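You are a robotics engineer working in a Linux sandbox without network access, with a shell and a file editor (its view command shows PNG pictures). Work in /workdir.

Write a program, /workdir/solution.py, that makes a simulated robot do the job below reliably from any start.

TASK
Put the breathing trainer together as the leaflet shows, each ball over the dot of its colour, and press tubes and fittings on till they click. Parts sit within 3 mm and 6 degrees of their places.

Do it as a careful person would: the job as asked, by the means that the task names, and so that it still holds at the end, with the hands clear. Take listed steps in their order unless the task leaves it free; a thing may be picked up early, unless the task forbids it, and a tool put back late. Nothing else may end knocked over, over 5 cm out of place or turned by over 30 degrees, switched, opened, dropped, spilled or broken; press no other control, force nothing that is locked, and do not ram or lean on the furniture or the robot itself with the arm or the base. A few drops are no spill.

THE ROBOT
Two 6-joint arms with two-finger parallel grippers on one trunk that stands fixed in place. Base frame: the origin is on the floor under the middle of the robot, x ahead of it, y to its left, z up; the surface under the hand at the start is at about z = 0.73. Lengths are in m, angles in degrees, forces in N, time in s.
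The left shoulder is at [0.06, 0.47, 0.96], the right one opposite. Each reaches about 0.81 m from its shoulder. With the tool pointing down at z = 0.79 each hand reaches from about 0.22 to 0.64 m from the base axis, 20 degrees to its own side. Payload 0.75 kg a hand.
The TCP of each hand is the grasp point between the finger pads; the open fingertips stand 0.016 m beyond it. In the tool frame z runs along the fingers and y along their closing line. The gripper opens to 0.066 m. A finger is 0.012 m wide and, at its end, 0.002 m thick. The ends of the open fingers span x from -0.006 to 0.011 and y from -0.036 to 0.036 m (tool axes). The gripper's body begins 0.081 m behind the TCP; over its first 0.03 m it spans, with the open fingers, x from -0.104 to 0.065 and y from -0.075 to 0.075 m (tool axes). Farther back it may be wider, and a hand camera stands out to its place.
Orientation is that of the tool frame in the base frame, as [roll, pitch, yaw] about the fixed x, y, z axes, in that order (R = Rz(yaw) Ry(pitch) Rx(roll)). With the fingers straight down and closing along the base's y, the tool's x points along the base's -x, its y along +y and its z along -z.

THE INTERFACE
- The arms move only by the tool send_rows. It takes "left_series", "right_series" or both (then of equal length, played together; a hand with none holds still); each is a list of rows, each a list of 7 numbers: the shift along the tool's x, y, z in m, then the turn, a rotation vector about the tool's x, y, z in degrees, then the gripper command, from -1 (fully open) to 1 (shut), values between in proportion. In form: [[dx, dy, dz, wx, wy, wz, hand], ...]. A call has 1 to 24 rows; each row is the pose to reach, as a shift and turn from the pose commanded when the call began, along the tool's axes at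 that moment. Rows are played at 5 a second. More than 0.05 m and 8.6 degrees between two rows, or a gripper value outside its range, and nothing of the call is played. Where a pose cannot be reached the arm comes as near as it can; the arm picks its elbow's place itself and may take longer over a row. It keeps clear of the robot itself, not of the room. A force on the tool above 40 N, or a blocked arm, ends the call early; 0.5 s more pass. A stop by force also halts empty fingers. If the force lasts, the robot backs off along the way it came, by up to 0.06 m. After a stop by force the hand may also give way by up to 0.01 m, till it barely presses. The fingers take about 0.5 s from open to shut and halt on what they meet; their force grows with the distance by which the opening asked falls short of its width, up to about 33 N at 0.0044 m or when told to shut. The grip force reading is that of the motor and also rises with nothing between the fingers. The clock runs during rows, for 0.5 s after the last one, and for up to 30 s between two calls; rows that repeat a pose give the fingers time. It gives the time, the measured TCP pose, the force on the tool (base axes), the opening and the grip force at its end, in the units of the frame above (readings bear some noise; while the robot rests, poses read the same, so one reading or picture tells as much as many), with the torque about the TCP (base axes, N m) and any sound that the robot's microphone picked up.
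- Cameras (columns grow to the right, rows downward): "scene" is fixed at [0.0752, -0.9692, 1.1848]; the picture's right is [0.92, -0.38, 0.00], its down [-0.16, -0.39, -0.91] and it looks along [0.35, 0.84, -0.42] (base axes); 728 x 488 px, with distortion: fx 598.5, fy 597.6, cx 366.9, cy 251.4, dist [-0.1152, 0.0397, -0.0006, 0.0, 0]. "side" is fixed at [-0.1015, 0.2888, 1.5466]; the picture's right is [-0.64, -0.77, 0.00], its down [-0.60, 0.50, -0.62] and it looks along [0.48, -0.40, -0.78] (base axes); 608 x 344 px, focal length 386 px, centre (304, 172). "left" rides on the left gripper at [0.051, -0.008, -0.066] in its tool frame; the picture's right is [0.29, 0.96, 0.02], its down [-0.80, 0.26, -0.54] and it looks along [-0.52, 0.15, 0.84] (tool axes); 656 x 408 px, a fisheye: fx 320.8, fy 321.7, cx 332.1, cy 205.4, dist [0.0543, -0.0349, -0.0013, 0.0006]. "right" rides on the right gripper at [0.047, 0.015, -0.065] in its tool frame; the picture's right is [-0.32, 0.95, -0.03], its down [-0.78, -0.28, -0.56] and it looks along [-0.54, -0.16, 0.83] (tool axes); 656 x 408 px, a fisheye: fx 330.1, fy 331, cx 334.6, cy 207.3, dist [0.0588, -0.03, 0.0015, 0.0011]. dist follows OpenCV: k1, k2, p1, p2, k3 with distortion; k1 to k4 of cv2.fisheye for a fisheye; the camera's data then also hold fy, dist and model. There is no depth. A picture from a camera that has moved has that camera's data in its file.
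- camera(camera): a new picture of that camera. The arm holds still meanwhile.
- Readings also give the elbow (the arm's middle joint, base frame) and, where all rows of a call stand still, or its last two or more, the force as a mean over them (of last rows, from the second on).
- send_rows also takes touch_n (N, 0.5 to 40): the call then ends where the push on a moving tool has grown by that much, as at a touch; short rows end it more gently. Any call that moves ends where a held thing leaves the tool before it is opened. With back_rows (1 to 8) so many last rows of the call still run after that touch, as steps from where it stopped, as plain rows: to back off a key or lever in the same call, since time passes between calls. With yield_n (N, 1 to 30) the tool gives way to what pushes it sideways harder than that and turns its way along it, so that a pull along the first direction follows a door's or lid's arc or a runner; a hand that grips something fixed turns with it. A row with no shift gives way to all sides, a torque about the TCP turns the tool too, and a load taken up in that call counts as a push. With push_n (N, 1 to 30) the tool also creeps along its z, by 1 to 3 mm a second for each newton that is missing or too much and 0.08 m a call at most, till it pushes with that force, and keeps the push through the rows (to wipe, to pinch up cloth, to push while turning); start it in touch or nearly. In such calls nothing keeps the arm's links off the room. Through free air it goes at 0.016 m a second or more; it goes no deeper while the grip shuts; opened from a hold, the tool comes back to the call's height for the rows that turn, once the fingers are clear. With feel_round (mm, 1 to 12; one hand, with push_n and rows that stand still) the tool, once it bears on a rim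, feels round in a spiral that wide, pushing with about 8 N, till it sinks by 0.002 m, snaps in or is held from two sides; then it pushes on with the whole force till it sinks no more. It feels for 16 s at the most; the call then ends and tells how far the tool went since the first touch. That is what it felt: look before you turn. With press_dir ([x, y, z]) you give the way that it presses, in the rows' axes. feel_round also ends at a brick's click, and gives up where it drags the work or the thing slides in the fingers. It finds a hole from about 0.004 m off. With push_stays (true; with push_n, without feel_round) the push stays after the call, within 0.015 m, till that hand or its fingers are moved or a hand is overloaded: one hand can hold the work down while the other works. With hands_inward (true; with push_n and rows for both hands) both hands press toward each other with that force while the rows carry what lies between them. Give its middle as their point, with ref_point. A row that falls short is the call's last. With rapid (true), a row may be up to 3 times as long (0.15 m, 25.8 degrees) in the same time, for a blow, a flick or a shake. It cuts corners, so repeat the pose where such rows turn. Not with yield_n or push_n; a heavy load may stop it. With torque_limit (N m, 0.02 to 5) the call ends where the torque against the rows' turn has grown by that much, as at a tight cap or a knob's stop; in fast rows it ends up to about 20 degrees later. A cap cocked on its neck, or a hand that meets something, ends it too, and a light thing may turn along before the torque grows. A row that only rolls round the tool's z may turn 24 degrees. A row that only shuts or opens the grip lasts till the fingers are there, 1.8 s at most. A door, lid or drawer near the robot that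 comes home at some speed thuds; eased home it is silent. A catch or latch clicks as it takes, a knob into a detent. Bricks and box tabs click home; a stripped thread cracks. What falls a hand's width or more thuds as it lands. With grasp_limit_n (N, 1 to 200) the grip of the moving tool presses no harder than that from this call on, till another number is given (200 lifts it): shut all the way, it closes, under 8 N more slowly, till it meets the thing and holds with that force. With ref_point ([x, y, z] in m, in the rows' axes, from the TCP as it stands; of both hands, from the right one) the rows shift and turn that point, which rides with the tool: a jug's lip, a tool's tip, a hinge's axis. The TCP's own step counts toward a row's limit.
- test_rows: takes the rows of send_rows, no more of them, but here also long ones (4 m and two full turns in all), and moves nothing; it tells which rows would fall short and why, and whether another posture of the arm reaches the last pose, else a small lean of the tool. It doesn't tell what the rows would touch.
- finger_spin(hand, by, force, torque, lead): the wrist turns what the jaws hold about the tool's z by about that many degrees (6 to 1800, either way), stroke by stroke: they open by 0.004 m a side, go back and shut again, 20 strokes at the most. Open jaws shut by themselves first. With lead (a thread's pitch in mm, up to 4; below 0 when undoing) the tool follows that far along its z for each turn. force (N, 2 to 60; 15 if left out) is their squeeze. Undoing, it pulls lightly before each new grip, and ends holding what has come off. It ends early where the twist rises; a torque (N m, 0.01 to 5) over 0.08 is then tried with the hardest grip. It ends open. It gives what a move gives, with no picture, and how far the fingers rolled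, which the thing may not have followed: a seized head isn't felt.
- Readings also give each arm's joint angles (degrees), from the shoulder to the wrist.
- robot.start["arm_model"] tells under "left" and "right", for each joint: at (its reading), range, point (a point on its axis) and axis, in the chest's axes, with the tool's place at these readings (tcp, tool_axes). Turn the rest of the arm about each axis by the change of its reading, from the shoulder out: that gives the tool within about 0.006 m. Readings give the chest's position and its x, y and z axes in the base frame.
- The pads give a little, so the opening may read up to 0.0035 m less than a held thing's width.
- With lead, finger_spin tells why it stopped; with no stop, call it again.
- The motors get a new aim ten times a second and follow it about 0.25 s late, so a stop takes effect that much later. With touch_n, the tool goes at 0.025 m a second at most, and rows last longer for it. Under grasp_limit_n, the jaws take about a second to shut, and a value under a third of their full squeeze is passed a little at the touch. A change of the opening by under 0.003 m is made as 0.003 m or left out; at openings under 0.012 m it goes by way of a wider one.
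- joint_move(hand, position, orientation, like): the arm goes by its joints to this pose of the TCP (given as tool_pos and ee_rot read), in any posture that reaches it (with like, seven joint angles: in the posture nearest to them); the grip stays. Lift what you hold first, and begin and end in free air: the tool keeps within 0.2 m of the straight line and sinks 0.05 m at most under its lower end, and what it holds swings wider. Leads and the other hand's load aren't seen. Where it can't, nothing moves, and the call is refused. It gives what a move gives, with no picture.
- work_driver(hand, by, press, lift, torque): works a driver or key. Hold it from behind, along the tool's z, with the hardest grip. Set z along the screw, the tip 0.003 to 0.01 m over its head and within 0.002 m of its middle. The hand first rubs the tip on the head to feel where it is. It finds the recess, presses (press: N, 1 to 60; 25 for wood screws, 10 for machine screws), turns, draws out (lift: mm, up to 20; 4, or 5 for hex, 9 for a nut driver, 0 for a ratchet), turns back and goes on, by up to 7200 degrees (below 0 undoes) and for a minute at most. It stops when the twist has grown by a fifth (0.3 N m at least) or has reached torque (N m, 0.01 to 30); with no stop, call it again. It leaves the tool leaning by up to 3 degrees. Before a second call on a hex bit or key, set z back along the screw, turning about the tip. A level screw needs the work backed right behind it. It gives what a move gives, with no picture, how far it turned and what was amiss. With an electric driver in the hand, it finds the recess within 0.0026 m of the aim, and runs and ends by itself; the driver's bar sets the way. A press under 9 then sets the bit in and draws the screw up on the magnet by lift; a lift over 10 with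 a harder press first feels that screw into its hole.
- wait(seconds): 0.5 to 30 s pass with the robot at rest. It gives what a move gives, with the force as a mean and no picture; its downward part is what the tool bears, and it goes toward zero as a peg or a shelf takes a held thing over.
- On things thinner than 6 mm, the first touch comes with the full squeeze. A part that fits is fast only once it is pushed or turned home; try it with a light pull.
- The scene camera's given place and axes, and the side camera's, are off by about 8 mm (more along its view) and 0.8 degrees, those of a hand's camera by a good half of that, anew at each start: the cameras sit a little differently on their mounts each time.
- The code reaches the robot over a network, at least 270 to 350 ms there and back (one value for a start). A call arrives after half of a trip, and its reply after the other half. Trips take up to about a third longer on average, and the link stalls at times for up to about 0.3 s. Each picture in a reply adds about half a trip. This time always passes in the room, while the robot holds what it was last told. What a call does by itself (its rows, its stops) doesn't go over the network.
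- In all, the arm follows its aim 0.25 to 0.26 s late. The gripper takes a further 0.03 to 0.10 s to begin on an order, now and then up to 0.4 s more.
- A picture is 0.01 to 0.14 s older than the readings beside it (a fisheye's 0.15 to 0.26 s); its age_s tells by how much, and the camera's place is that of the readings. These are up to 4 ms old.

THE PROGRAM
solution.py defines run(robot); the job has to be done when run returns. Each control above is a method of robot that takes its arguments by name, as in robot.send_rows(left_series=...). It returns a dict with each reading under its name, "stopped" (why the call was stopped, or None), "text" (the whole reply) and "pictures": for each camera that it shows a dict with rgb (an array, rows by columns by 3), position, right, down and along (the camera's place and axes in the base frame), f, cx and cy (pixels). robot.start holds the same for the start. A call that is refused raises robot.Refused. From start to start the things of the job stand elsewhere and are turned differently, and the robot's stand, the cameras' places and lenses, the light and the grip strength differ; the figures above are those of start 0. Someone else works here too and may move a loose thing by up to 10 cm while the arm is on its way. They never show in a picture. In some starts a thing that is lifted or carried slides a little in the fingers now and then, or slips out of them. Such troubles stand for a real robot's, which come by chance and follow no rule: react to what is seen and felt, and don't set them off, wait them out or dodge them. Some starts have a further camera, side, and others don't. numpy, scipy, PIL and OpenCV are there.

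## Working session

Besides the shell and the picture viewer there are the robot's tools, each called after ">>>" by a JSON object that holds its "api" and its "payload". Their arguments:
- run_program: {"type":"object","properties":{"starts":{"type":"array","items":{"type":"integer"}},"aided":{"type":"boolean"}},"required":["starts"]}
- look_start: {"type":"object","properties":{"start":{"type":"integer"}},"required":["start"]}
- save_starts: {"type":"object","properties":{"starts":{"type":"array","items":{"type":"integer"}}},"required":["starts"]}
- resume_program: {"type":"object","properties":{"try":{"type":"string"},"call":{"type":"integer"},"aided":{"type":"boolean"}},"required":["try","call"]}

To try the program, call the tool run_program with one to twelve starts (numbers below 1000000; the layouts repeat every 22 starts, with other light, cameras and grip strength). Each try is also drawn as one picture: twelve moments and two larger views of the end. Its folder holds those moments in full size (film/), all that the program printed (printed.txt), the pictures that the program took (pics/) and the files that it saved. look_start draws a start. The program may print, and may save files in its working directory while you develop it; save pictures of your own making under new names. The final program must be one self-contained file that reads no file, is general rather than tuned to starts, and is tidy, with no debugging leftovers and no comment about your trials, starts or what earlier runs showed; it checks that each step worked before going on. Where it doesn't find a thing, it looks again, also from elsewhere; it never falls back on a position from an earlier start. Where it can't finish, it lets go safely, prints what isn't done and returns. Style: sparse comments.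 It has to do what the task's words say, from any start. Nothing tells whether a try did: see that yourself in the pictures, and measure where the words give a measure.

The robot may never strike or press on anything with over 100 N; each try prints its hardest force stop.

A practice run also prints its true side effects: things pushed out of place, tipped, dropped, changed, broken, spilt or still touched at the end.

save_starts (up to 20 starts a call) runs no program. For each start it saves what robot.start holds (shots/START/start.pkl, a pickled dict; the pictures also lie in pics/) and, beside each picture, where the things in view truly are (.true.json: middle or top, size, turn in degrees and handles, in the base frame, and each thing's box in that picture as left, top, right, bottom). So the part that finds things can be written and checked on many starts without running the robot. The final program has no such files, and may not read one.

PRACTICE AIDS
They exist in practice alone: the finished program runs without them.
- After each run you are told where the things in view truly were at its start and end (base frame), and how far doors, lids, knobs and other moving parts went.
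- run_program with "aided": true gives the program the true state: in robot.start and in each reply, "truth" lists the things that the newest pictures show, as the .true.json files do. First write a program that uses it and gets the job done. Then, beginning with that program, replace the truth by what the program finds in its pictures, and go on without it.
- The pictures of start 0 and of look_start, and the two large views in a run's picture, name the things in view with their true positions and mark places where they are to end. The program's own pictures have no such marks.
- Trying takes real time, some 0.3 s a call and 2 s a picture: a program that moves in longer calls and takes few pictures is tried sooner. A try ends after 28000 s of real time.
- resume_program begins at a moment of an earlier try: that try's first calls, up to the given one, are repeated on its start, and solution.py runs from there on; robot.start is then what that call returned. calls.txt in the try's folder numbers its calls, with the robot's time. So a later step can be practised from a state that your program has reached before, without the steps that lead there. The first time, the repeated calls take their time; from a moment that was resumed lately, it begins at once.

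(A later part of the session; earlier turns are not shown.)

```bash
cd /workdir && cat src/g_find.py src/j_scout.py
```

```text
# ---------------------------------------------------------------- finding the loose parts

BOARD = 5.5 * MM
RESTING = [15 * MM, 15 * MM, 2.5 * MM, 6 * DEG, 6 * DEG, 15 * DEG]
STILL = np.eye(4)[None]


def solid(things):
    return [thing for thing in things if thing[0] is not TUBE]


def lowest(shape, T):
    return apply(T, shape.size(shape.corners))[:, 2].min()


def lying(shape, z):
    """The ways in which a part rests on its side along x."""
    tilts = {SEAT: [(90, 0)], TUBE: [(90, 0)], NECK: [(90, 0)], MOUTHPIECE: [(97, 90), (85, 0)]}.get(shape, [])
    rests = [turn(1, tilt * DEG) @ turn(2, roll * DEG) for tilt, roll in tilts]
    return [shift(*-shape.middle(T)[:2], z - lowest(shape, T)) @ T for T in rests]


def guesses(views, shape, levels, area, fallen):
    """Ranked rough poses of the shape, for each way in which it may rest on each level; only a fallen seat lies."""
    half, full, ways = np.arange(0, 180, 6) * DEG, np.arange(0, 360, 10) * DEG, []
    for z in levels:
        ways.append(scan(views, shape, shift(0, 0, z), area, half if shape in (HEAD, MOUTHPIECE) else [0.0], 20,
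                         z + shape.size(shape.height) if shape in (SEAT, TUBE, MOUTHPIECE) else None))
        for rest in lying(shape, z) if fallen or shape is not SEAT else []:
            ways.append(scan(views, shape, rest, area, half if shape is TUBE else full, 20))
            if shape is TUBE:
                ways.append(scan(views, TUBE_CORE, rest, area, half, 20, cell=3 * MM))
    return [(rank, T) for rank, poses in enumerate(itertools.zip_longest(*ways)) for T in poses if T is not None]


def best_views(views, shape, T, count=4):
    def merit(view):
        eye = view.T[:3, 3] - shape.middle(T)
        return view.shows(apply(T, shape.size(shape.corners[::3]))).mean() ** 2 * unit(eye)[2] / norm(eye)
    ranked = sorted(((merit(v), k) for k, v in enumerate(views)), reverse=True)
    return [views[k] for m, k in ranked[:count] if m > 0.25 * ranked[0][0]]


def inside(shape, T):
    return shape.middle(T) + 4 * MM * np.r_[np.eye(3), -np.eye(3)]


def colour_at(views, P):
    """The median log colour at some points."""
    seen = np.concatenate([sample(v.blurred(0.8), v.pixels(P))[v.shows(P)] for v in views])
    return np.log(np.median(seen, 0) + 5) if len(seen) else np.zeros(3)


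def colour_name(colour, vividness=1.0):
    r, g, b = colour / vividness
    if r - g > 0.6 and r - b > 0.5 and r - g > g - b:
        return "red"
    if min(r, g) - b > max(0.6, 1.4 * abs(r - g)):
        return "yellow"
    return "green" if g - r > 0.35 and g - b > 0.1 else None


def colour_order(views, spots):
    """The names of the three colours as they show at three spots."""
    colours = [colour_at(views, p + 2.5 * MM * np.r_[np.eye(3), -np.eye(3)] * [1, 1, 0]) for p in spots]
    return max(itertools.permutations(COLOURS), key=lambda names: sum(unit(COLOURS[n]) @ c for n, c in zip(names, colours)))


def tube_score(views, T):
    """High only where both flanks show, with the upper band of a standing tube or both bands and the tint of a lying one."""
    support, seen = np.zeros(4), np.array([15, 15, 25, 25.0])
    for view in views:
        P, X, step, contrast = outline(view, TUBE, T)
        offset, strength, clear = measure(view, X, step, contrast, 2)
        z = P[:, 2] / TUBE.size(TUBE.height)
        kind = np.where(np.abs(z - 0.5) < 0.46, P[:, :2] @ P[0, :2] > 0, 2 + (z > 0.5))
        support += np.bincount(kind, strength * np.exp(-0.5 * (offset / 0.8) ** 2), 4)
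        seen += np.bincount(kind, clear, 4)
    flanks, bands = (support / seen).reshape(2, 2)
    if T[2, 2] > 0.7:
        return 1.4 * np.sqrt(flanks.min() * bands[1])
    return 1.2 * np.cbrt(flanks.min() * bands.mean() * rate(views, TUBE_CORE, T, STILL, 3.5)[0])


def likelihood(views, shape, fit):
    """The score of a fit seen from above, where the white fittings are brighter than what they lie on."""
    if shape in (FILTER, MOUTHPIECE):
        return Fit(views, Shape(shape.pieces, WHITE, shape.marks, shape.bands, shape.inner), fit.T, RESTING, (3, 2)).score
    return tube_score(views, fit.T) if shape is TUBE else fit.score


def refine(views, shape, T, spread=RESTING, reaches=(7, 5, 3, 2, 2), tilts=()):
    """The best fit from starts near T; a ball has to have its colour, too."""
    starts = [T]
    if shape is TUBE and abs(T[2, 2]) < 0.5:
        starts = T @ nudges(np.zeros(3), None, None, (8 * MM, 4 * MM), None, None, None)
    elif shape is TUBE:
        starts = T @ nudges(np.zeros(3), (4 * MM, 4 * MM), (4 * MM, 4 * MM), None, None, None, None)
    elif shape in (SEAT, FILTER):
        about = shift(shape.size(0.7 * shape.height * EZ)) @ turn(2, np.arange(0, 360, 60) * DEG)
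        starts += [S for tilt in tilts for S in T @ about @ turn(0, tilt) @ inv(about)]
    fits = [Fit(views, shape, start, spread, reaches) for start in starts]
    fit = max(fits, key=lambda f: f.score - 0.2 * angle_between(f.T[:3, 2], T[:3, 2]))
    if isinstance(shape, Ball):
        fit.score *= BALLS.get(colour_name(colour_at(views, inside(shape, fit.T)))) is shape
    return fit


def legibility(views, T):
    """How well the lettering on the head reads if the head lies at T."""
    ink = np.zeros((32, 272), np.float32)
    for word, first, last in LETTERING:
        glyphs = cv2.putText(np.zeros((80, 400), np.uint8), word, (10, 60), cv2.FONT_HERSHEY_SIMPLEX, 2, 255, 8)
        x, y, w, h = cv2.boundingRect(glyphs)
        ink[6:26, 136 + 2 * first:136 + 2 * last] = cv2.resize(glyphs[y:y + h, x:x + w], (2 * (last - first), 20))
    top = np.stack(np.broadcast_arrays(np.arange(-72, 72, 0.5), np.arange(11, -11, -0.5)[:, None], HEAD.height), -1)
    top = apply(T, HEAD.size(top))

    def detail(image):
        return cv2.GaussianBlur(image, (0, 0), 1.5) - cv2.GaussianBlur(image, (0, 0), 10, sigmaY=1.5)

    seen = [detail(sample(v.blurred(0.3)[..., 0], v.pixels(top))) * cv2.erode(np.float32(v.shows(top)), np.ones((5, 31)))
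            for v in views]
    return sum(cv2.matchTemplate(image, detail(ink), cv2.TM_CCORR_NORMED).max() for image in seen)


def overlap(a, b):
    (shape, T), (other, pose) = a, b
    spine = apply(T, shape.size(np.outer(np.linspace(0.15, 0.85, 8) * shape.height, EZ)))
    return other.distance(apply(inv(pose), spine)).min() < 4 * MM


def candidates(views, shape, count, poses, taken):
    """Scored fits from ranked rough poses, going on past the first few until so many are sure."""
    sure = []
    for rank, T in poses:
        if rank >= count + 3 and len(sure) >= count:
            break
        near = [] if any(overlap((shape, T), other) for other in taken + sure * (rank > 2)) else best_views(views, shape, T)
        if near:
            fit = refine(near, shape, T, tilts=[17 * DEG])
            score = likelihood(near, shape, fit) * (1 if len(near) > 1 else 0.75)
            if score > 0.44 and not any(overlap((shape, fit.T), other) for other in sure):
                sure.append((shape, fit.T))
            yield score, shape, fit.T, near


def find_parts(views, wanted, table, area, taken, known, fallen=False):
    """Poses for as many of the wanted shapes as show, each in a place of its own; the clear ones come last.

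    Known parts of other shapes are kept unless a wanted one fits better in their place.
    """
    found, wanted, others = [], list(wanted), [thing for thing in known if thing[0] not in wanted]
    for clear in (False, True):
        fits, kept = [fit for shape, T in others for fit in candidates(views, shape, 1, [(0, T)], [])], []
        for shape in dict.fromkeys(s for s in wanted if (s is TUBE) == clear):
            poses = [(0, T) for s, T in known if s is shape] + guesses(views, shape, [table, table + BOARD], area, fallen)
            fits += candidates(views, shape, wanted.count(shape), poses, taken + found)
        for score, shape, T, near in sorted(fits, key=lambda f: -f[0]):
            if score < 0.37 or any(overlap((shape, T), other) for other in taken + found + kept):
                continue
            if shape in wanted:
                if shape is HEAD and legibility(near, T) < legibility(near, T @ turn(2, np.pi)):
                    T = T @ turn(2, np.pi)
                wanted.remove(shape)
                found.append((shape, T))
            elif any(s is shape for s, _ in others):
                kept.append((shape, T))
        views = [v.without(solid(found)) for v in views]
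    return found + [thing for thing in others if not any(overlap(thing, other) for other in found)]


def find_fixtures(views, table):
    """The two boards, the room that the neighbouring kit takes up beyond the second, and the leaflet."""
    found = []
    for shape, area in zip(BOARDS, (((0.28, 0.58), (-0.1, 0.34)), ((0.28, 0.6), (-0.54, -0.12)))):
        plate = Shape(shape.pieces[:1], shape.contrast)
        starts = scan(views, plate, shift(0, 0, table), area, np.arange(-36, 37, 2) * DEG, 3, cell=3 * MM)
        fits = [Fit(views, plate, T, [10 * MM, 10 * MM, MM, 0.2 * DEG, 0.2 * DEG, 3 * DEG], (5, 3, 2)) for T in starts]
        found += [(shape, f.T) for f in sorted(fits, key=lambda f: -f.score)[:1] if f.score > 0.3]
    found += [(OTHER_KIT, shift(T[:3, 3])) for shape, T in found if shape is BOARDS[1]]
    T = shift(0.61, -0.13, table) @ turn(2, -np.pi / 2) @ turn(0, 60 * DEG) @ shift(0, 0.1485, 0)
    moves = nudges(T[:3, 3], (0.13, 0.01), (0.225, 0.0125), None, None, None, (16 * DEG, 4 * DEG))
    T = moves[rate(views, LEAFLET, T, moves, 6.0).argmax()] @ T
    fit = Fit(views, LEAFLET, T, [20 * MM, 20 * MM, 3 * MM, 0.3 * DEG, DEG, 4 * DEG], (9, 6, 4, 3))
    return found + [(LEAFLET, fit.T) if fit.score > 0.35 else UNSEEN[1]]


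# ---------------------------------------------------------------- finding and measuring

SURVEY = {"left": [(0.28, 0.30), (0.40, 0.32), (0.56, 0.30), (0.60, 0.14), (0.42, 0.15), (0.28, 0.14), (0.27, -0.02),
                   (0.40, -0.02), (0.54, -0.03)],
          "right": [(0.26, -0.45), (0.38, -0.47), (0.51, -0.44), (0.52, -0.28), (0.39, -0.31), (0.25, -0.31), (0.27, -0.16),
                    (0.39, -0.15), (0.51, -0.12)]}
AREAS = {"left": ((0.19, 0.75), (-0.3, 0.5)), "right": ((0.19, 0.68), (-0.62, 0.1))}
TABLE = (0.19, 0.8), (-0.62, 0.56)
STOCK = {"left": [SEAT] * 3 + [TUBE] * 3 + list(BALLS.values()), "right": [HEAD, FILTER, NECK, MOUTHPIECE]}
STANDING = [3 * MM, 3 * MM, 1.5 * MM, 0.3 * DEG, 0.3 * DEG, 2 * DEG]
PROPPED = [4 * MM, 4 * MM, 4 * MM, 4 * DEG, 4 * DEG, 3 * DEG]
GRIPPED = [1.5 * MM, 0.4 * MM, 1.5 * MM, 0.8 * DEG, 3 * DEG, 0.8 * DEG]


def facing(view, thing, others):
    """The view without the solid things that stand in front of this one."""
    def distance(shape, T):
        return np.inf if shape is BASE else norm(shape.middle(T) - view.T[:3, 3])
    return view.without([other for other in solid(others) if distance(*other) < distance(*thing)])


def grip_doubt(hand, shape, held):
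    """How a part may have moved in the fingers, its roll about its own axis included."""
    roll = doubt(hand @ held, [0] * 5 + [4 * DEG * (shape is MOUTHPIECE)])
    return doubt(hand @ shift(0, 0, -HOLDS[shape].depth * MM), GRIPPED) + roll


def levelled(shape, T):
    """The pose set upright if it nearly is."""
    if angle_between(T[:3, 2], EZ) > (2 if shape is HEAD else 7) * DEG:
        return T
    return along(shape.middle(T), EZ, T[:3, 0]) @ shift(-shape.middle(np.eye(4)))


class Scout(Bench):
    def overview(self, arm, scatter):
        spots = SURVEY[arm.side] + self.dice.normal(size=2) * scatter
        return list(self.look(arm, [(np.r_[at, self.table], 0.34, (0.1, 0, -1)) for at in spots]))

    def survey(self, scatter):
        """Calibrates both arms on the base and finds everything; gives the colours of the dots."""
        views = []
        for arm in self.arms:
            views += [self.picture(arm)] + self.overview(arm, scatter)
            find_eye(arm, [v for v in views if v.arm is arm])
        for view in views:
            view.place()
        sightings = base_sightings(views, self.table)
        if not sightings:
            raise Trouble("the base is not in sight")
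        for arm in reversed(self.arms):
            point = raised(sightings[-1].T, 30 * MM)[:3, 3]
            close = list(self.look_round(arm, point, 0.25, ((0, 0), (0.7, 0), (0.4, 0.6), (0.4, -0.6))))
            views += close
            sightings += base_sightings(close, self.table)
        dots = [colour_order([s.view], apply(s.T, BASE.size(np.c_[DOTS, [PLATE] * 3]))) for s in sightings]
        self.table, self.base = calibrate(self.arms, sightings)
        for view in views:
            view.place()
        self.fixtures = find_fixtures([v.without(self.trainer()) for v in views], self.table)
        for arm in reversed(self.arms):
            missing = self.take_stock([v for v in views if v.arm is arm], STOCK[arm.side], AREAS[arm.side])
            for _ in range(2):
                missing = missing and self.take_stock(self.overview(arm, 0.03), missing, AREAS[arm.side])
        return max(dots, key=dots.count)

    def unfitted(self, shape):
        return sum(stock.count(shape) for stock in STOCK.values()) - sum(s is shape for s, _ in self.fitted)

    def take_stock(self, views, shapes, area, fallen=False):
        """Finds the loose parts of these shapes anew; gives the shapes of which some do not show."""
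        wanted = [shape for shape in dict.fromkeys(shapes) for _ in range(self.unfitted(shape))]
        screens = [STAND, *[t for t in self.fixtures if t[0] is LEAFLET], *solid(self.trainer())]
        taken = self.trainer() + [t for t in self.fixtures if t[0] is OTHER_KIT]
        self.loose = find_parts([v.without(screens) for v in views], wanted, self.table, area, taken, self.loose, fallen)
        mark_('stock', loose=self.loose)
        return [shape for shape in shapes if sum(s is shape for s, _ in self.loose) < self.unfitted(shape)]

    def assembly(self):
        return Assembly([(BASE, np.eye(4)), *self.fitted], [SEAT, *BALLS.values()])

    def sight_trainer(self, view, T, spread=STANDING):
        """The trainer's fit near T, or None."""
        shape = self.assembly()
        moves = nudges(BASE.middle(T), (12 * MM, 3 * MM), (12 * MM, 3 * MM), None, None, None, (6 * DEG, 2 * DEG))
        fit = max((Fit([view], shape, S, spread, (7, 4, 3, 2, 2), prior=self.on_table(S))
                   for S in (T, moves[rate([view], shape, T, moves, 4.0).argmax()] @ T)), key=lambda f: f.score)
        mark_('base', shape=BASE, T0=T, T=fit.T, score=fit.score, seen=fit.seen, arm=view.arm, fitted=self.fitted)
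        return fit if fit.score > 0.38 and fit.support > 30 else None

    def find_base(self, arm):
        """Finds the base near where it was: level, or else propped up on something."""
        levels, area = [PLATE] + [134] * (not self.unfitted(HEAD)), np.add.outer(self.base[:2, 3], [-0.14, 0.14])
        views = self.look_round(arm, raised(self.base, 50 * MM)[:3, 3], 0.3, ((0.2, 0), (0.6, 0.5), (0.6, -0.5)))
        self.stance = np.eye(4)
        for spread, views in zip((STANDING, PROPPED), itertools.tee(views)):
            for view in views:
                starts = [T for z in levels for T in scan([view], self.assembly(), shift(0, 0, self.table), area,
                                                          np.arange(0, 360, 5) * DEG, 3, self.table + BASE.size(z), 3 * MM)]
                fits = [self.sight_trainer(view, T, spread) for T in [self.base, *starts]]
                fits = [fit for fit in fits if fit and fit.support > 60 and fit.score > 0.47]
                if fits:
                    self.base = max(fits, key=lambda f: f.score).T
                    if spread is PROPPED:
                        self.stance = inv(self.on_table(self.base)) @ self.base
                    return
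        raise Trouble("the base is not in sight")

    def sight_part(self, view, shape, T):
        """The pose of a resting part near T."""
        if view.shows(apply(T, shape.size(shape.corners))).mean() < 0.35:
            return T
        long_ = shape in (BASE, HEAD) or abs(T[2, 2]) < 0.7
        moves = nudges(shape.middle(T), (10 * MM, 2 * MM), (10 * MM, 2 * MM), None, None, None, long_ and (6 * DEG, 3 * DEG))
        fits = [refine([view], shape, S, [5 * MM, 5 * MM, 1.5 * MM, 2 * DEG, 2 * DEG, 10 * DEG])
                for S in (T, moves[rate([view], shape, T, moves, 3.0).argmax()] @ T)]
        fit = fits[int(fits[1].score > fits[0].score + 0.03)]
        mark_('sight', shape=shape, T0=T, T=fit.T, score=fit.score, seen=fit.seen, arm=view.arm)
        if fit.score < (0.2 if shape is SEAT else 0.27):
            raise Trouble("the part is no longer there")
        return levelled(shape, fit.T)

    def sight_held(self, arm, view):
        """Updates how the part lies in the fingers; earlier pictures of this grip count unless it has slid."""
        shape, held = arm.held
        view, pivot = view.riding(), -HOLDS[shape].depth * MM * EZ
        model = Shape(NECK.pieces) if shape is NECK else shape
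        if shape is MOUTHPIECE and arm.gap < 15 * MM:
            held = held @ turn(2, np.arctan2(-held[1, 0], held[1, 1]))  # only its flat sides are so close together

        def settled(views, T):
            doubts = [2 * grip_doubt(shift(-pivot), shape, T)]
            bundle = Bundle([(v, model, T, [1]) for v in views], pivot, doubts, (9, 6, 4, 3, 2, 2))
            return bundle.score, bundle.move([1]) @ T

        def best(views, starts):
            return max((settled(views, T) for T in starts),
                       key=lambda fit: fit[0] - norm((fit[1] - held) * [0.05, 0.05, 0.05, 3]))

        def slid(poses):
            starts = [S @ T for T in poses for blur, moves in slides.items()
                      for S in moves[np.argsort(-rate([view], model, T, moves, blur))[:9:4]]]
            return best([view], best([view], [*poses, *starts])[1] @ lengthwise)

        slides = {2 * k: nudges(pivot, (6 * k * MM, k * MM), None, (6 * k * MM, k * MM), None, (12 * k * DEG, 1.5 * k * DEG), None)
                  for k in (0.75, 2)}
        lengthwise = shift(np.outer([0, -1, 1, -2, 2], 3.6 * MM * EZ))
        kept = settled([view], held)[0]
        score, rival = slid(held @ lengthwise if kept < 0.33 else [held])
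        if score < 0.33:
            twists = nudges(pivot, None, None, None, (5 * DEG, 5 * DEG), None, (5 * DEG, 5 * DEG))
            swings = nudges(pivot, None, None, None, None, shape in (TUBE, NECK, MOUTHPIECE) and (66 * DEG, 4 * DEG), None)
            score, rival = slid([rival, *twists @ held, best([view], swings @ held)[1]])
        arm.looks = [view] if score > 1.2 * kept + 0.06 else [*arm.looks[-2:], view]
        if len(arm.looks) > 1 or score > kept + 0.04:
            rival = best(arm.looks, [*held @ lengthwise, rival])[1]
        else:
            rival = held
        score, T = settled([view], rival)
        mark_('held', shape=shape, T0=held, T=T, score=score, seen=round(kept, 2), arm=arm)
        if score > 0.22:
            arm.held = shape, shift(shape.middle(T) - shape.middle(held)) @ held if isinstance(shape, Ball) else T

    def slot_turn(self, arm, pose):
        """How far the mouthpiece is turned about its axis from this pose, as a free hand sees it from above."""
        shape, holder, space, tried, best = MOUTHPIECE, self.other(arm), self.space(arm), [], (0.45, 0.0)
        slot, to_holder = apply(pose, shape.size(shape.height) * EZ), inv(holder.pose())
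        pose = to_holder @ pose
        rim = apply(pose, shape.size(shape.pieces[-1].high))
        moves = pose @ nudges(np.zeros(3), (9 * MM, MM), (9 * MM, MM), None, None, None, None) @ inv(pose)

        def dislike(eyes):
            hidden = space.hidden(eyes, slot) + [behind_fingers(rim, eye, holder.gap).mean() for eye in apply(to_holder, eyes)]
            stale = sum(angle_between(eyes - slot, eye - slot) < 25 * DEG for eye in tried)
            return angle_between(eyes - slot, EZ) + 3 * hidden + stale + 8 * norm(eyes - slot, axis=1)

        while len(tried) < 4 and best[0] < 0.62:
            q = space.viewpoint(arm, slot, (0.12, 0.15, 0.18, 0.21), dislike)
            if q is None:
                break
            self.travel(arm, q)
            arm.open(WIDEST)
            view = self.picture(arm)
            tried.append(view.T[:3, 3])
            view.T, view.gap, view.fingers_hide = to_holder @ view.T, holder.gap, True
            for T in pose @ turn(2, np.arange(-80, 91, 10) * DEG):
                fit = Fit([view], shape, moves[rate([view], shape, T, moves).argmax()] @ T, [3 * MM] * 3 + [4 * DEG] * 3)
                best = max(best, (fit.score, yaw_of(inv(pose) @ fit.T)))
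            mark_('slot', shape=shape, T0=inv(to_holder) @ pose, T=inv(to_holder) @ pose @ turn(2, best[1]), score=best[0], seen=len(tried), arm=arm)
        return best[1]

    def post_observer(self, arm, joint, views):
        """Brings the free hand's camera to where it adds most to these views of a joint."""
        other, aim = self.other(arm), 0.6 * joint + 0.4 * raised(self.base, 20 * MM)[:3, 3]
        space = self.space(other)
        space.things.append((OTHER_HAND, shift(joint - (arm.pose() @ arm.held[1])[:3, 3] - 15 * MM * EZ) @ arm.pose()))

        def across(eyes):
            rays = unit(eyes - joint)
            return np.eye(3) - rays[..., None] * rays[..., None, :]

        def dislike(eyes):
            spread = inv(sum(across(v.T[:3, 3]) for v in views) + across(eyes) + 0.15 * np.eye(3))
            labels = np.mean([space.hidden(eyes, p) for p in apply(self.base, BASE.size(np.c_[DOTS, [PLATE] * 3]))], 0)
            stale = sum(angle_between(eyes - joint, v.T[:3, 3] - joint) < 30 * DEG for v in views)
            return spread[:, 0, 0] + spread[:, 1, 1] + 2.5 * space.hidden(eyes, joint) + labels + stale + 15 * norm(eyes - aim, axis=1)

        q = space.viewpoint(other, aim, (0.21, 0.25, 0.3), dislike)
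        if q is not None:
            self.travel(other, q)
            other.open(WIDEST)

    def observe(self, arm, joint, thing, views, count):
        """Views from the free hand, each placed by the base, until there are so many in all."""
        other, tried, good = self.other(arm), list(views), []
        hand = [apply(arm.pose(), P) for P in (*finger_hulls(arm.gap), PALM[:10, :3] * [1.8, 1.3, 0.9])]
        while len(views + good) < count and len(tried) < count + 1:
            if len(tried) > len(views) or self.parked(other):
                self.post_observer(arm, joint, tried)
            view = self.picture(other).cover(*hand)
            fit = self.sight_trainer(view.without(solid([thing])), self.base)
            tried.append(view)
            if fit:
                view.T = self.base @ inv(fit.T) @ view.T
                good.append(view)
        return good

    def align(self, arm, joint, count):
        """Measures the held part against the trainer, from so many directions; the joint is given on the base."""
        own = self.picture(arm)
        self.sight_held(arm, own)
        shape, pose = thing = arm.held[0], arm.pose() @ arm.held[1]
        fit = self.sight_trainer(own.without(solid([thing])), self.base)
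        self.base = fit.T if fit else self.base
        useful = fit and own.shows(apply(pose, shape.size(shape.pieces[0].low))).mean() > 0.15
        others = self.observe(arm, apply(self.base, joint), thing, [own] if useful else [], count)
        if not fit and not others:
            raise Trouble("the base is no longer there")
        pivot, terms = pose[:3, 3], []
        grip, hand, *cameras = np.eye(2 + len(others))
        for view, camera in zip([own, *others], [-hand, *cameras]):
            terms.append((facing(view, thing, self.trainer()), *thing, camera + grip + hand))
            if fit or view is not own:
                terms.append((view.without(solid([thing])), self.assembly(), self.base, camera))
        start = np.zeros(6 * len(grip))
        if not fit:
            moves = nudges(pivot, (10 * MM, MM), (10 * MM, MM), (2 * MM, 2 * MM), None, None, None)
            start[6:9] = moves[rate([facing(v, thing, self.trainer()) for v in others], shape, pose, moves, 2.5).argmax(), :3, 3]
        doubts = [grip_doubt(shift(-pivot) @ arm.pose(), *arm.held), *[doubt(np.eye(4), STANDING)] * (len(grip) - 1)]
        bundle = Bundle(terms, pivot, doubts, (6, 4, 3, 2, 2), start)
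        mark_('joint', shape=shape, T0=pose, T=bundle.move(grip + hand) @ pose, arm=arm, base=self.base, fitted=self.fitted, x=bundle.x, after=bundle.move(-hand) @ self.base, tally=[t for t, term in zip(bundle.tally, terms) if term[2] is pose], cams=[(v.arm.side, v.index, inv(bundle.move(c)) @ v.T) for v, c in zip([own, *others], [-hand, *cameras])])
        arm.held = shape, inv(arm.pose()) @ bundle.move(grip) @ pose
        self.base = bundle.move(-hand) @ self.base

    def shows_home(self, view, shape, home):
        """Whether a view shows the part in its place."""
        base = self.sight_trainer(view.without(solid([(shape, self.base @ home)])), self.base)
        if not base:
            return False
        T = base.T @ home
        view = facing(view, (shape, T), self.trainer(base.T))
        if isinstance(shape, Ball):
            mark_('home', shape=shape, T0=T, T=T, score=0, seen=colour_at([view], inside(shape, T)), arm=view.arm)
            return BALLS.get(colour_name(colour_at([view], inside(shape, T)), 0.55)) is shape
        fit = Fit([view], shape, raised(T, 2 * MM), [MM, MM, 2 * MM, DEG, DEG, DEG], (5, 3, 2, 2))
        score = tube_score([view], fit.T) if shape is TUBE else fit.score
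        mark_('home', shape=shape, T0=T, T=fit.T, score=score, seen=fit.seen, arm=view.arm)
        return score > 0.3 and norm((fit.T - T)[:3, 3] * [1, 1, 0.5]) < 3.5 * MM

    def at_home(self, arm, shape, home):
        """Whether the part is in its place, as seen from where the hands are or else from round about."""
        point = shape.middle(self.base @ home)
        views = itertools.chain((self.picture(a) for a in self.arms if not self.parked(a)),
                                self.look_round(arm, point, 0.2, ((0.7, 0), (0.5, 0.6), (0.5, -0.6))))
        return any(self.shows_home(view, shape, home) for view in views)
```

```bash
cd /workdir && cat src/k_carry.py src/l_job.py
```

```text
# ---------------------------------------------------------------- picking up and putting down

Plan = namedtuple("Plan", "cost arm thing pose grip gap", defaults=[np.inf] + [None] * 5)
SLACK = 5 * MM
GIVE = 1.5 * MM


def width_of(shape):
    return shape.size(HOLDS[shape].width)


def unseen(arm, shape, grip):
    """Cost of a grip that leaves the part's lower end out of the hand's picture, or shows a tube end on."""
    _, y, z = apply(inv(arm.eye) @ inv(grip), np.zeros(3))
    end_on = np.clip((42 * MM - norm((grip @ arm.eye)[:2, 3])) / (15 * MM), 0, 1) * (shape is TUBE)
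    return 1.5 * np.clip((abs(np.arctan2(y, z)) - 24 * DEG) / (10 * DEG), 0, 1) + end_on


class Carrier(Scout):
    def options(self, arm, thing, makeshift=False):
        """The ways in which an arm can pick a thing up."""
        shape, pose = thing
        upright, space, plans = pose[2, 2] > 0.7, self.space(), []
        G, dislike = grips(shape, upright, makeshift)
        give = GIVE * (1 + 2 * makeshift) + max(self.table - lowest(*thing), 0)
        flipped = pose @ shift(0, 0, shape.size(shape.height)) @ turn(0, np.pi)
        for end in [pose, flipped] if shape is TUBE and not upright else [pose]:
            T = end @ G
            lean = (angle_between(T[..., :3, 2], -EZ) / (50 * DEG)) ** 2 + (T[..., 2, 1] / 0.35) ** 2
            for S in self.shunned:
                lean += 1.5 * np.exp(-np.square((T - S) * [1.2, 1.2, 1.2, 40]).sum((-1, -2)))
            gaps = np.minimum(width_of(shape) + np.array([16, 9] + [30] * makeshift) * MM, WIDEST)
            cost, fair = np.full((*lean.shape, len(gaps)), np.inf), lean < 4 + 3 * makeshift
            for n, gap in enumerate(gaps):
                cost[fair, n] = lean[fair] + 0.5 * n + space.descent(arm, raised(T[fair], give), hand_spheres(gap))[0]
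            for k, row in enumerate(cost + dislike[:, None, None]):
                for j in np.argsort(row.min(1))[:1 if len(likenesses(shape)) > 2 else 6]:
                    if np.isfinite(row[j].min()):
                        plans.append(Plan(row[j].min(), arm, thing, end, G[k, j], gaps[row[j].argmin()]))
        return plans

    def every_option(self, things, makeshift=False):
        plans = (plan for arm in self.arms for thing in things for plan in self.options(arm, thing, makeshift))
        return sorted(plans, key=lambda plan: plan.cost)

    def placing(self, arm, shape, grip, goal, but=None):
        """The cheapest of the like poses in which the part can be set down: cost, the part's pose and the posture."""
        poses = goal @ likenesses(shape)
        T = poses @ grip
        cost, q = self.space(but=but).descent(arm, T, hand_spheres(width_of(shape) + SLACK))
        cost += 0.3 * (angle_between(T[:, :3, 2], -EZ) / (60 * DEG)) ** 2 + 0.03 * np.nan_to_num(np.abs(q[:, 5]))
        k = cost.argmin()
        return cost[k], poses[k], q[k]

    def choose(self, things, goal):
        """The cheapest plan to bring one of these things to the goal."""
        best = Plan()
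        for plan in self.every_option(things):
            (shape, pose), cost = plan.thing, plan.cost + unseen(plan.arm, plan.thing[0], plan.grip)
            if cost < best.cost:
                cost += self.placing(plan.arm, shape, plan.grip, goal, pose)[0]
                best = plan._replace(cost=cost) if cost < best.cost else best
        return best

    def vantage(self, arm, hand, point):
        """The pose above a grip from which the camera has a point best in view."""
        moves = nudges(np.zeros(3), (60 * MM, 15 * MM), (60 * MM, 15 * MM), (15 * MM, 15 * MM), None, None, None)
        T = moves @ raised(hand, LIFTS[-1])
        cost = (angle_between(apply(inv(T @ arm.eye), point[None])[:, 0], SIGHT) / (14 * DEG)) ** 2
        cost += np.square(moves[:, :3, 3] / (45 * MM)).sum(1)
        cost += np.minimum(self.space().descent(arm, T, hand_spheres(WIDEST), np.array([-12, 0]) * MM)[0], 1000)
        return T[cost.argmin()] if cost.min() < 1000 else raised(hand, LIFTS[-1])

    def pick(self, plan):
        _, arm, thing, pose, grip, gap = plan
        shape = thing[0]
        self.park(self.other(arm))
        self.shunned.append(pose @ grip)
        q = self.space().descent(arm, raised(pose @ grip, GIVE), hand_spheres(gap))[1]
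        self.travel(arm, arm.solve(self.vantage(arm, pose @ grip, shape.middle(pose)), q))
        arm.open(WIDEST)
        pose = self.sight_part(self.picture(arm), shape, pose)
        arm.open(gap)
        self.travel(arm, arm.solve(raised(pose @ grip, 32 * MM)))
        pose = self.sight_part(self.picture(arm), shape, pose)
        arm.lower(raised(pose @ grip, 16 * MM), 1.5 * MM)
        for _ in range(2):
            arm.glide(pose @ grip, free=False, touch_n=9)
            miss = (arm.pose() - pose @ grip)[:3, 3]
            if not 2.2 * MM < norm(miss) < 5 * MM:
                break
        mark_('down', T=pose @ grip, arm=arm)
        if norm(miss) > max(5, HOLDS[shape].depth) * MM:
            raise Trouble("something is in the way of the fingers")
        held = centred(shape, inv(arm.pose()) @ pose, grip)
        arm.open(0)
        mark_('shut', arm=arm)
        if not (0.3 if shape is MOUTHPIECE else 0.55) * width_of(shape) < arm.gap < width_of(shape) + 3 * MM:
            arm.open(gap)
            raise Trouble("the grip missed")
        arm.held, arm.looks, self.handled, self.picked_in = (shape, held), [], True, arm.q
        self.loose = [t for t in self.loose if t is not thing]
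        self.taken.append(thing)
        self.shunned.pop()
        arm.rise(40 * MM)
        self.sight_held(arm, self.picture(arm))

    def vetted(self, arm, T):
        """A pose near the hand's own, provided that there is room for the turn to it."""
        turned = norm(to_twist(inv(arm.pose()) @ T)[3:])
        if turned > 25 * DEG or turned > 6 * DEG and self.space().clearance(T, hand_spheres(arm.gap)) < 0:
            raise Trouble("the part has turned in the fingers")
        return T

    def leave(self, arm):
        """Opens clear of the held part, wider where there is room, and rises."""
        gaps = np.minimum(width_of(arm.held[0]) + SLACK + np.array([8, 4, 0]) * MM, WIDEST)
        way = shift(np.outer(LIFTS, EZ)) @ arm.pose()
        room = np.array([self.space().clearance(way, hand_spheres(gap), 4 * MM).min() for gap in gaps])
        arm.held = None
        arm.open(gaps[np.argmax(room > room[-1] - 0.5 * MM)])
        arm.rise(LIFTS[-1])

    def set_down(self, arm, pose, q):
        shape = arm.held[0]
        self.travel(arm, arm.solve(raised(pose @ inv(arm.held[1]), 35 * MM), q))
        self.sight_held(arm, self.picture(arm))
        arm.glide(self.vetted(arm, raised(pose @ inv(arm.held[1]), 12 * MM)), speed=0.04)
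        arm.glide(raised(pose @ inv(arm.held[1]), -2 * MM), free=False, touch_n=9)
        self.leave(arm)
        return shape, pose

    def off_table(self, P):
        """How far points lie outside the part of the table that is known to be there."""
        things = self.fixtures[:-1] + self.loose + self.taken + self.trainer()
        hull = ConvexHull(np.concatenate([apply(T, shape.size(shape.corners))[:, :2] for shape, T in things])).equations
        return (P[..., :2] @ hull[:, :2].T + hull[:, 2]).max(-1)

    def free_spots(self, shape, rest):
        """Level spots on the boards and the table with room for a part that lies like this."""
        P = np.stack(np.meshgrid(np.arange(0.27, 0.56, 0.02), np.arange(-0.46, 0.34, 0.02), [0, BASE.size(6)]), -1).reshape(-1, 3)
        rim = apply(rest, shape.size(shape.corners)) * [1, 1, 0]
        rim = rim[ConvexHull(rim[:, :2]).vertices[::2]]
        rim = np.r_[rim, (rim + np.roll(rim, 1, 0)) / 2]
        sole = np.concatenate([u * (rim + 11 * MM * unit(rim)) for u in (0.25, 0.5, 0.75, 1)])
        P = P[self.off_table(P[:, None] + rim).max(1) < 0] + self.table * EZ
        room = self.space().clearance(shift(P[:, None] + sole + 8 * MM * EZ), np.zeros((1, 4)), 12 * MM)
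        return P[(np.abs(room - 8 * MM) < 1.5 * MM).all(1)]

    def put_aside(self, arm, goal):
        """Sets the held part down so that a new grip can best bring it to the goal, or else back where it was taken."""
        shape, held = arm.held
        if shape is MOUTHPIECE and arm.gap > 15 * MM:
            arm.held = shape, held @ turn(2, np.arctan2(held[1, 1], held[1, 0]))  # if askew, it will roll flat by itself
        grip, choices = inv(arm.held[1]), []
        for rest, cost in [(np.eye(4), 0.3), *[(rest, 3 * (shape is SEAT)) for rest in lying(shape, 0)[:1]]]:
            for yaw in [0] if rest[2, 2] > 0.7 and len(likenesses(shape)) > 2 else range(0, 360, 30):
                T = turn(2, yaw * DEG) @ rest
                spots = sorted(self.free_spots(shape, T), key=lambda p: abs(norm((p - arm.shoulder[:3, 3])[:2]) - 0.42))
                for spot in spots[:9:4] + spots[20:150:40]:
                    more, pose, q = self.placing(arm, shape, grip, shift(spot) @ T)
                    choices.append((cost + more, pose, q))
        back = arm.pose(self.picked_in) @ arm.held[1]
        best = np.inf, raised(back, max(lowest(*self.taken[-1]) - lowest(shape, back), 0)), self.picked_in
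        for cost, pose, q in sorted(choices, key=lambda c: c[0])[:24]:
            if cost < best[0]:
                cost += min(self.choose([(shape, pose)], goal).cost, 20)
                best = (cost, pose, q) if cost < best[0] else best
        mark_('aside', cost=best[0])
        self.park(self.other(arm))
        self.loose.append(self.set_down(arm, *best[1:]))

    def fetch(self, shape, goal):
        """Gets a part into a hand that can bring it to the goal, by way of a new grip if need be; gives that arm."""
        for limit in (3.5, 5, np.inf):
            things = [t for t in self.loose if t[0] is shape]
            if not things:
                raise Trouble("the part is not in sight")
            plan = self.choose(things, goal)
            mark_('choose', cost=plan.cost)
            if plan.cost < limit:
                self.pick(plan)
                return plan.arm
            plans = self.every_option(things) or self.every_option(things, makeshift=True)
            if not plans:
                break
            self.pick(plans[0])
            self.put_aside(plans[0].arm, goal)
        raise Trouble("no hand can get at the part")

    def awkward(self, T):
        """How hard it would be to build the trainer with its base at these poses."""
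        left, right = (arm.shoulder[:2, 3] for arm in self.arms)
        collars = apply(T, BASE.size(np.c_[COLLARS, [0] * 3]))[..., :2]
        fittings = apply(T, BASE.size([(*SPIGOT_AT, 0), (0, POST_AT[1], 0)]))[..., :2]
        far = np.maximum(norm(collars - left, axis=-1).max(-1), norm(fittings - right, axis=-1).max(-1))
        near = np.minimum(collars[..., 0].min(-1), fittings[..., 0].min(-1))
        return ((np.maximum(far - 0.57, 0) / 0.06) ** 2 + (np.maximum(0.29 - near, 0) / 0.04) ** 2
                + (angle_between(T[..., :3, 2], EZ) / (2 * DEG)) ** 2
                + (np.maximum(np.abs(wrap(yaw_of(T) - 40 * DEG)) - 20 * DEG, 0) / (30 * DEG)) ** 2)

    def base_spots(self):
        """Free places for the base and their costs, the best first."""
        x, y, yaw = (a.ravel() for a in np.meshgrid(np.arange(0.28, 0.52, 0.01), np.arange(-0.26, 0.1, 0.01), np.arange(-70, 151, 10) * DEG))
        T = shift(np.c_[x, y, np.full(len(x), self.table)]) @ turn(2, yaw)
        spheres, space = part_spheres(Shape(BASE.pieces[:1]), np.eye(4)), Space(0, self.fixtures + self.loose)
        cost = self.awkward(T)
        for k in np.array_split(np.arange(len(T)), 24):
            cost[k] += soft(-self.off_table(apply(T[k], BASE.size(BASE.pieces[0].low[::4]))).max(1), -10 * MM, 0)
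            ok = k[np.isfinite(cost[k])]
            cost[ok] += soft(space.clearance(T[ok], spheres), 6 * MM, 25 * MM)
        order = np.argsort(cost)[:np.isfinite(cost).sum()]
        keep = np.unique(np.r_[np.arange(40), np.geomspace(40, 3000, 80)].astype(int))
        return T[order[keep[keep < len(order)]]], cost[order[keep[keep < len(order)]]]

    def shift_base(self):
        """Carries the base by its post to where both hands can work on it, unless it is well enough where it is."""
        spots, costs = self.base_spots()
        best = self.awkward(self.base) - 0.7, None, None, None
        space = Space(self.table, self.fixtures + self.loose)
        for plan in self.every_option([(BASE, self.base)] if len(spots) else []):
            cost, Q = space.descent(plan.arm, np.r_[[self.base], spots] @ plan.grip, hand_spheres(plan.gap))
            halfway = plan.arm.pose((Q[0] + Q[1:]) / 2) @ inv(plan.grip)
            total = plan.cost + costs + cost[1:] + soft(-angle_between(halfway[:, :3, 2], EZ), -35 * DEG, -4 * DEG)
            if total.min() < best[0]:
                best = total.min(), plan, spots[total.argmin()], Q[1 + total.argmin()]
        _, plan, spot, q = best
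        mark_('shift', now=self.awkward(self.base), then=best[0], T0=self.base, T=spot)
        if plan:
            self.pick(plan)
            try:
                self.set_down(plan.arm, spot, q)
            finally:
                self.base = self.on_table(plan.arm.pose() @ inv(plan.grip))
                self.put_down_here(plan.arm)
            self.find_base(plan.arm)
        self.settled = self.awkward(self.base)

    def put_down_here(self, arm):
        if arm.held:
            shape, held = arm.held
            arm.glide(raised(arm.pose(), self.table - lowest(shape, arm.pose() @ held)), free=False, touch_n=9)
            self.leave(arm)


def centred(shape, held, grip):
    """The part's pose in the hand once the closing fingers have centred and squared it."""
    depth = HOLDS[shape].depth * MM
    at = apply(held @ grip, -depth * EZ)
    T = turn(1, to_twist(held @ grip)[4]) @ shift(0, 0, depth) @ inv(grip)
    return from_twist(np.r_[at * [1, 0, 1], np.cross(T[:3, 2], unit(T[:3, 2] * [1, 0, 1]))]) @ T


# ---------------------------------------------------------------- the job

# A part's place on the base, the heights above it at which the part meets the trainer and is surely on, and if it clicks.
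Step = namedtuple("Step", "name shape home entry snug clicks")

# Where to try a part, along and across the arm's reach; a hand that bears down slides outward.
PECKS = np.array([(-0.5, 0), (-1.8, 0), (-0.8, 2), (-0.8, -2), (1.5, 0), (-3.2, 1.5), (-3.2, -1.5)]) * MM


def leaflet(colours):
    def step(name, shape, at, z, entry, snug, clicks=True):
        return Step(name, shape, shift(BASE.size([*at, z])), BASE.size(entry), snug * MM, clicks)

    return [*[step(f"seat for the {name} ball", SEAT, at, 18, 8, 4.2, False) for name, at in zip(colours, COLLARS)],
            *[step(f"tube for the {name} ball", TUBE, at, 18, 22, 6) for name, at in zip(colours, COLLARS)],
            *[step(f"{name} ball", BALLS[name], at, 37.7, 79, 0, False) for name, at in zip(colours, COLLARS)],
            step("head", HEAD, (-1.2, 20), 110, 9, 5.2), step("filter", FILTER, SPIGOT_AT, 26, 9, 5.2),
            step("neck", NECK, SPIGOT_AT, 52.8, 11.3, 6), step("mouthpiece", MOUTHPIECE, SPIGOT_AT, 111.8, 10, 8)]


def last_held(step):
    """Where on the base the hand lets go of the part: a ball at the top of its tube."""
    return raised(step.home, step.entry * isinstance(step.shape, Ball))


class Job(Carrier):
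    def approach(self, arm, step, joint):
        """Brings the held part over its place; gives the pose on the base in which it is to go there."""
        for _ in range(3):
            held = arm.held[1]
            cost, pose, q = self.placing(arm, step.shape, inv(held), self.base @ last_held(step))
            if not np.isfinite(cost):
                self.put_aside(arm, self.base @ last_held(step))
                raise Trouble("the place is out of reach with this grip")
            goal = inv(self.base) @ pose
            self.park(self.other(arm))
            self.travel(arm, arm.solve(raised(pose @ inv(held), joint[2] - last_held(step)[2, 3] + 40 * MM), q))
            if step.shape is MOUTHPIECE:
                arm.held, arm.looks = (step.shape, held @ turn(2, self.slot_turn(self.other(arm), arm.pose() @ held))), []
                self.park(self.other(arm))
            self.align(arm, joint, 1)
            if norm(to_twist(arm.held[1] @ inv(held))[3:]) < 6 * DEG:
                break
        return goal

    def insert(self, arm, step):
        """Puts the held part in its place, presses it home if it has to click, and lets go."""
        joint, clicks = raised(step.home, step.entry)[:3, 3], self.clicks()
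        goal = self.approach(arm, step, joint)
        gap = arm.gap

        def hand(height, offset=(0, 0)):
            T = raised(self.base @ goal @ inv(arm.held[1]), height)
            return shift(arm.outward(T[:3, 3], *offset)) @ T

        if isinstance(step.shape, Ball):
            arm.lower(hand(14 * MM), 3 * MM)
            self.align(arm, joint, 1)
            arm.lower(hand(0), 1.5 * MM)
        else:
            arm.lower(self.vetted(arm, hand(step.entry + 9 * MM)), 3 * MM)
            for k, offset in enumerate(PECKS):
                self.align(arm, joint, 2 + (k == 1) - (step.shape in (SEAT, FILTER) and k < 2))
                self.vetted(arm, hand(2 * MM))
                arm.lower(hand(step.entry + 2.5 * MM, offset), 0.8 * MM)
                mark_('peck', k=k, shape=step.shape, home=step.home, T=hand(0, offset), arm=arm)
                left = arm.sink(hand(0, offset), arm.held[1][:3, 3], step.snug * step.clicks)
                if left < step.snug or self.clicks() > clicks:
                    break
                mark_('stuck', k=k, shape=step.shape, home=step.home, T=hand(0, offset), arm=arm)
                arm.rise(step.entry + 10 * MM - (arm.pose() - hand(0))[2, 3])
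                if k == len(PECKS) - 1 or arm.gap < gap - 1.3 * MM:
                    self.put_aside(arm, self.base @ goal)
                    raise Trouble("the part does not go on")
            mark_('sunk', k=k, shape=step.shape, home=step.home, T=hand(0, offset), arm=arm)
            for k in range(3 * step.clicks):
                if k:
                    self.align(arm, joint, 2)
                    if norm(to_twist(inv(arm.pose()) @ hand(0))[3:]) > 6 * DEG:
                        break
                    arm.glide(hand(0), speed=0.015, free=False)
                    arm.sway(hand(0), arm.held[1][:3, 3], 1.5 * MM, 5)
                if self.clicks() > clicks or arm.press(arm.held[1][:3, 3]):
                    break
        mark_('let', k=0, shape=step.shape, home=step.home, T=hand(0), arm=arm)
        self.leave(arm)

    def thumb(self, step):
        """Presses a part that stands in its place home with the fingertips, a tube from inside; true if it clicked."""
        shape = step.shape
        gap, depth = (12 * MM, 13 * MM) if shape is TUBE else (0, 0)
        spins = np.arange(90, 450, 180 if shape is MOUTHPIECE else 15) * DEG
        top = self.base @ raised(step.home, shape.size(shape.height) - depth)
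        T = top @ turn(2, spins)[:, None] @ turn(1, np.pi + np.arange(-40, 41, 10) * DEG)
        choices = []
        for arm in self.arms:
            cost, q = self.space().descent(arm, T, hand_spheres(gap))
            cost += (angle_between(T[..., :3, 2], -EZ) / (20 * DEG)) ** 2
            best = np.unravel_index(cost.argmin(), cost.shape)
            choices.append((cost[best], arm, inv(self.base) @ T[best], q[best]))
        cost, arm, hand, q = min(choices, key=lambda c: c[0])
        if not np.isfinite(cost):
            raise Trouble("no hand can press the part home")
        self.fitted.append((shape, raised(step.home, MM)))
        try:
            self.park(self.other(arm))
            self.travel(arm, arm.solve(raised(self.base @ hand, LIFTS[-1]), q))
            arm.open(WIDEST)
            fit = self.sight_trainer(self.picture(arm), self.base)
        finally:
            self.fitted.pop()
        self.base = fit.T if fit else self.base
        arm.open(gap)
        arm.lower(raised(self.base @ hand, 30 * MM), 1.5 * MM)
        met = 3 * MM < arm.sink(raised(self.base @ hand, -10 * MM), np.zeros(3), radii=()) < 20 * MM
        clicked = met and arm.press(np.zeros(3))
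        mark_('let', k=9, shape=step.shape, home=step.home, T=self.base @ hand, arm=arm)
        arm.open(0)
        arm.rise(LIFTS[-1])
        return clicked

    def holder(self):
        return next((arm for arm in self.arms if arm.held), None)

    def working(self):
        return self.holder() or min(self.arms, key=lambda arm: arm.pose()[2, 3])

    def back_off(self):
        for arm in self.arms * 2:
            if self.space().clearance(arm.pose(), hand_spheres(arm.gap)) < 25 * MM:
                arm.rise(45 * MM)

    def search(self, step, attempt, point):
        """Looks the table over anew, and closely round a point; true if the part turns out to stand in its place."""
        arm = self.arms[step.shape in STOCK["right"]]
        views = self.overview(arm, 0.01 * min(attempt, 4))
        views += self.look_round(arm, np.r_[point[:2], self.table], 0.28, self.dice.normal((0.2, 0), 0.3, (2, 2)))
        if step.shape not in self.take_stock(views, STOCK[arm.side], AREAS[arm.side]):
            return False
        if self.handled and self.at_home(arm, step.shape, step.home):
            return True
        other = self.other(arm)
        self.take_stock(views + self.overview(other, 0.01 * min(attempt, 4)), [step.shape], TABLE, attempt > 1)
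        return False

    def regain(self, step, attempt):
        """Gets its bearings after something went wrong; true if the part turns out to stand in its place."""
        arm = self.working()
        point = arm.pose()[:3, 3]
        self.back_off()
        self.find_base(self.other(arm) if arm.held else arm)
        if not arm.held and self.search(step, attempt, point):
            return True
        astray = self.awkward(self.base) > self.settled + 2 and self.unfitted(HEAD)
        if arm.held and (astray or attempt % 3 == 0):
            self.put_aside(arm, self.base @ last_held(step))
        if astray:
            self.shift_base()
        return False

    def fit(self, step):
        problem, clicks, self.handled = None, self.clicks(), False
        for attempt in range(8):
            try:
                mark_('attempt', job=self, name=step.name, attempt=attempt, problem=problem)
                if step.clicks and self.clicks() > clicks:
                    if self.holder():
                        self.leave(self.holder())
                    return self.back_off()
                if not attempt or not self.regain(step, attempt):
                    arm = self.holder() or self.fetch(step.shape, self.base @ last_held(step))
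                    self.insert(arm, step)
                    if not step.clicks and not self.at_home(arm, step.shape, step.home):
                        raise Trouble("it does not show in its place")
                if not step.clicks or self.clicks() > clicks or self.thumb(step):
                    return
                raise Trouble("it does not click")
            except (Trouble, self.robot.Refused) as error:
                problem = error
        raise Trouble(problem)

    def prepare(self):
        """Surveys the table and brings the base within reach; gives the colours of its dots."""
        colours = None
        for attempt in range(6):
            try:
                if colours:
                    self.find_base(self.working())
                else:
                    colours = self.survey(0.03 * bool(attempt))
                mark_('survey', job=self)
                self.shift_base()
                return colours
            except (Trouble, self.robot.Refused) as error:
                problem = error
                mark_('note', text=str(error))
                self.let_go()
        raise Trouble(problem)

    def inspect(self):
        arm = self.working()
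        self.find_base(arm)
        if abs(self.slot_turn(arm, self.trainer()[-1][1])) > 6 * DEG:
            raise Trouble("the mouthpiece sits turned")

    def let_go(self):
        """Sets down whatever a hand still holds and lifts the hands off the table."""
        for arm in self.arms:
            with contextlib.suppress(Trouble, self.robot.Refused):
                if arm.held and arm.held[0] is not BASE:
                    self.put_aside(arm, self.base)
            with contextlib.suppress(Trouble, self.robot.Refused):
                self.put_down_here(arm)
                self.back_off()


def run(robot):
    job = Job(robot)
    steps = leaflet(COLOURS)
    try:
        steps = leaflet(job.prepare())
        for step in steps:
            job.fit(step)
            job.fitted.append((step.shape, step.home))
        job.inspect()
        print("The trainer is put together.")
    except Trouble as problem:
        left = [step.name for step in steps[len(job.fitted):]] + ["final check"]
        print(f"Not done: {', '.join(left)} ({problem}).")
        job.let_go()
    for arm in job.arms:
        with contextlib.suppress(Trouble, robot.Refused):
            job.park(arm)
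```

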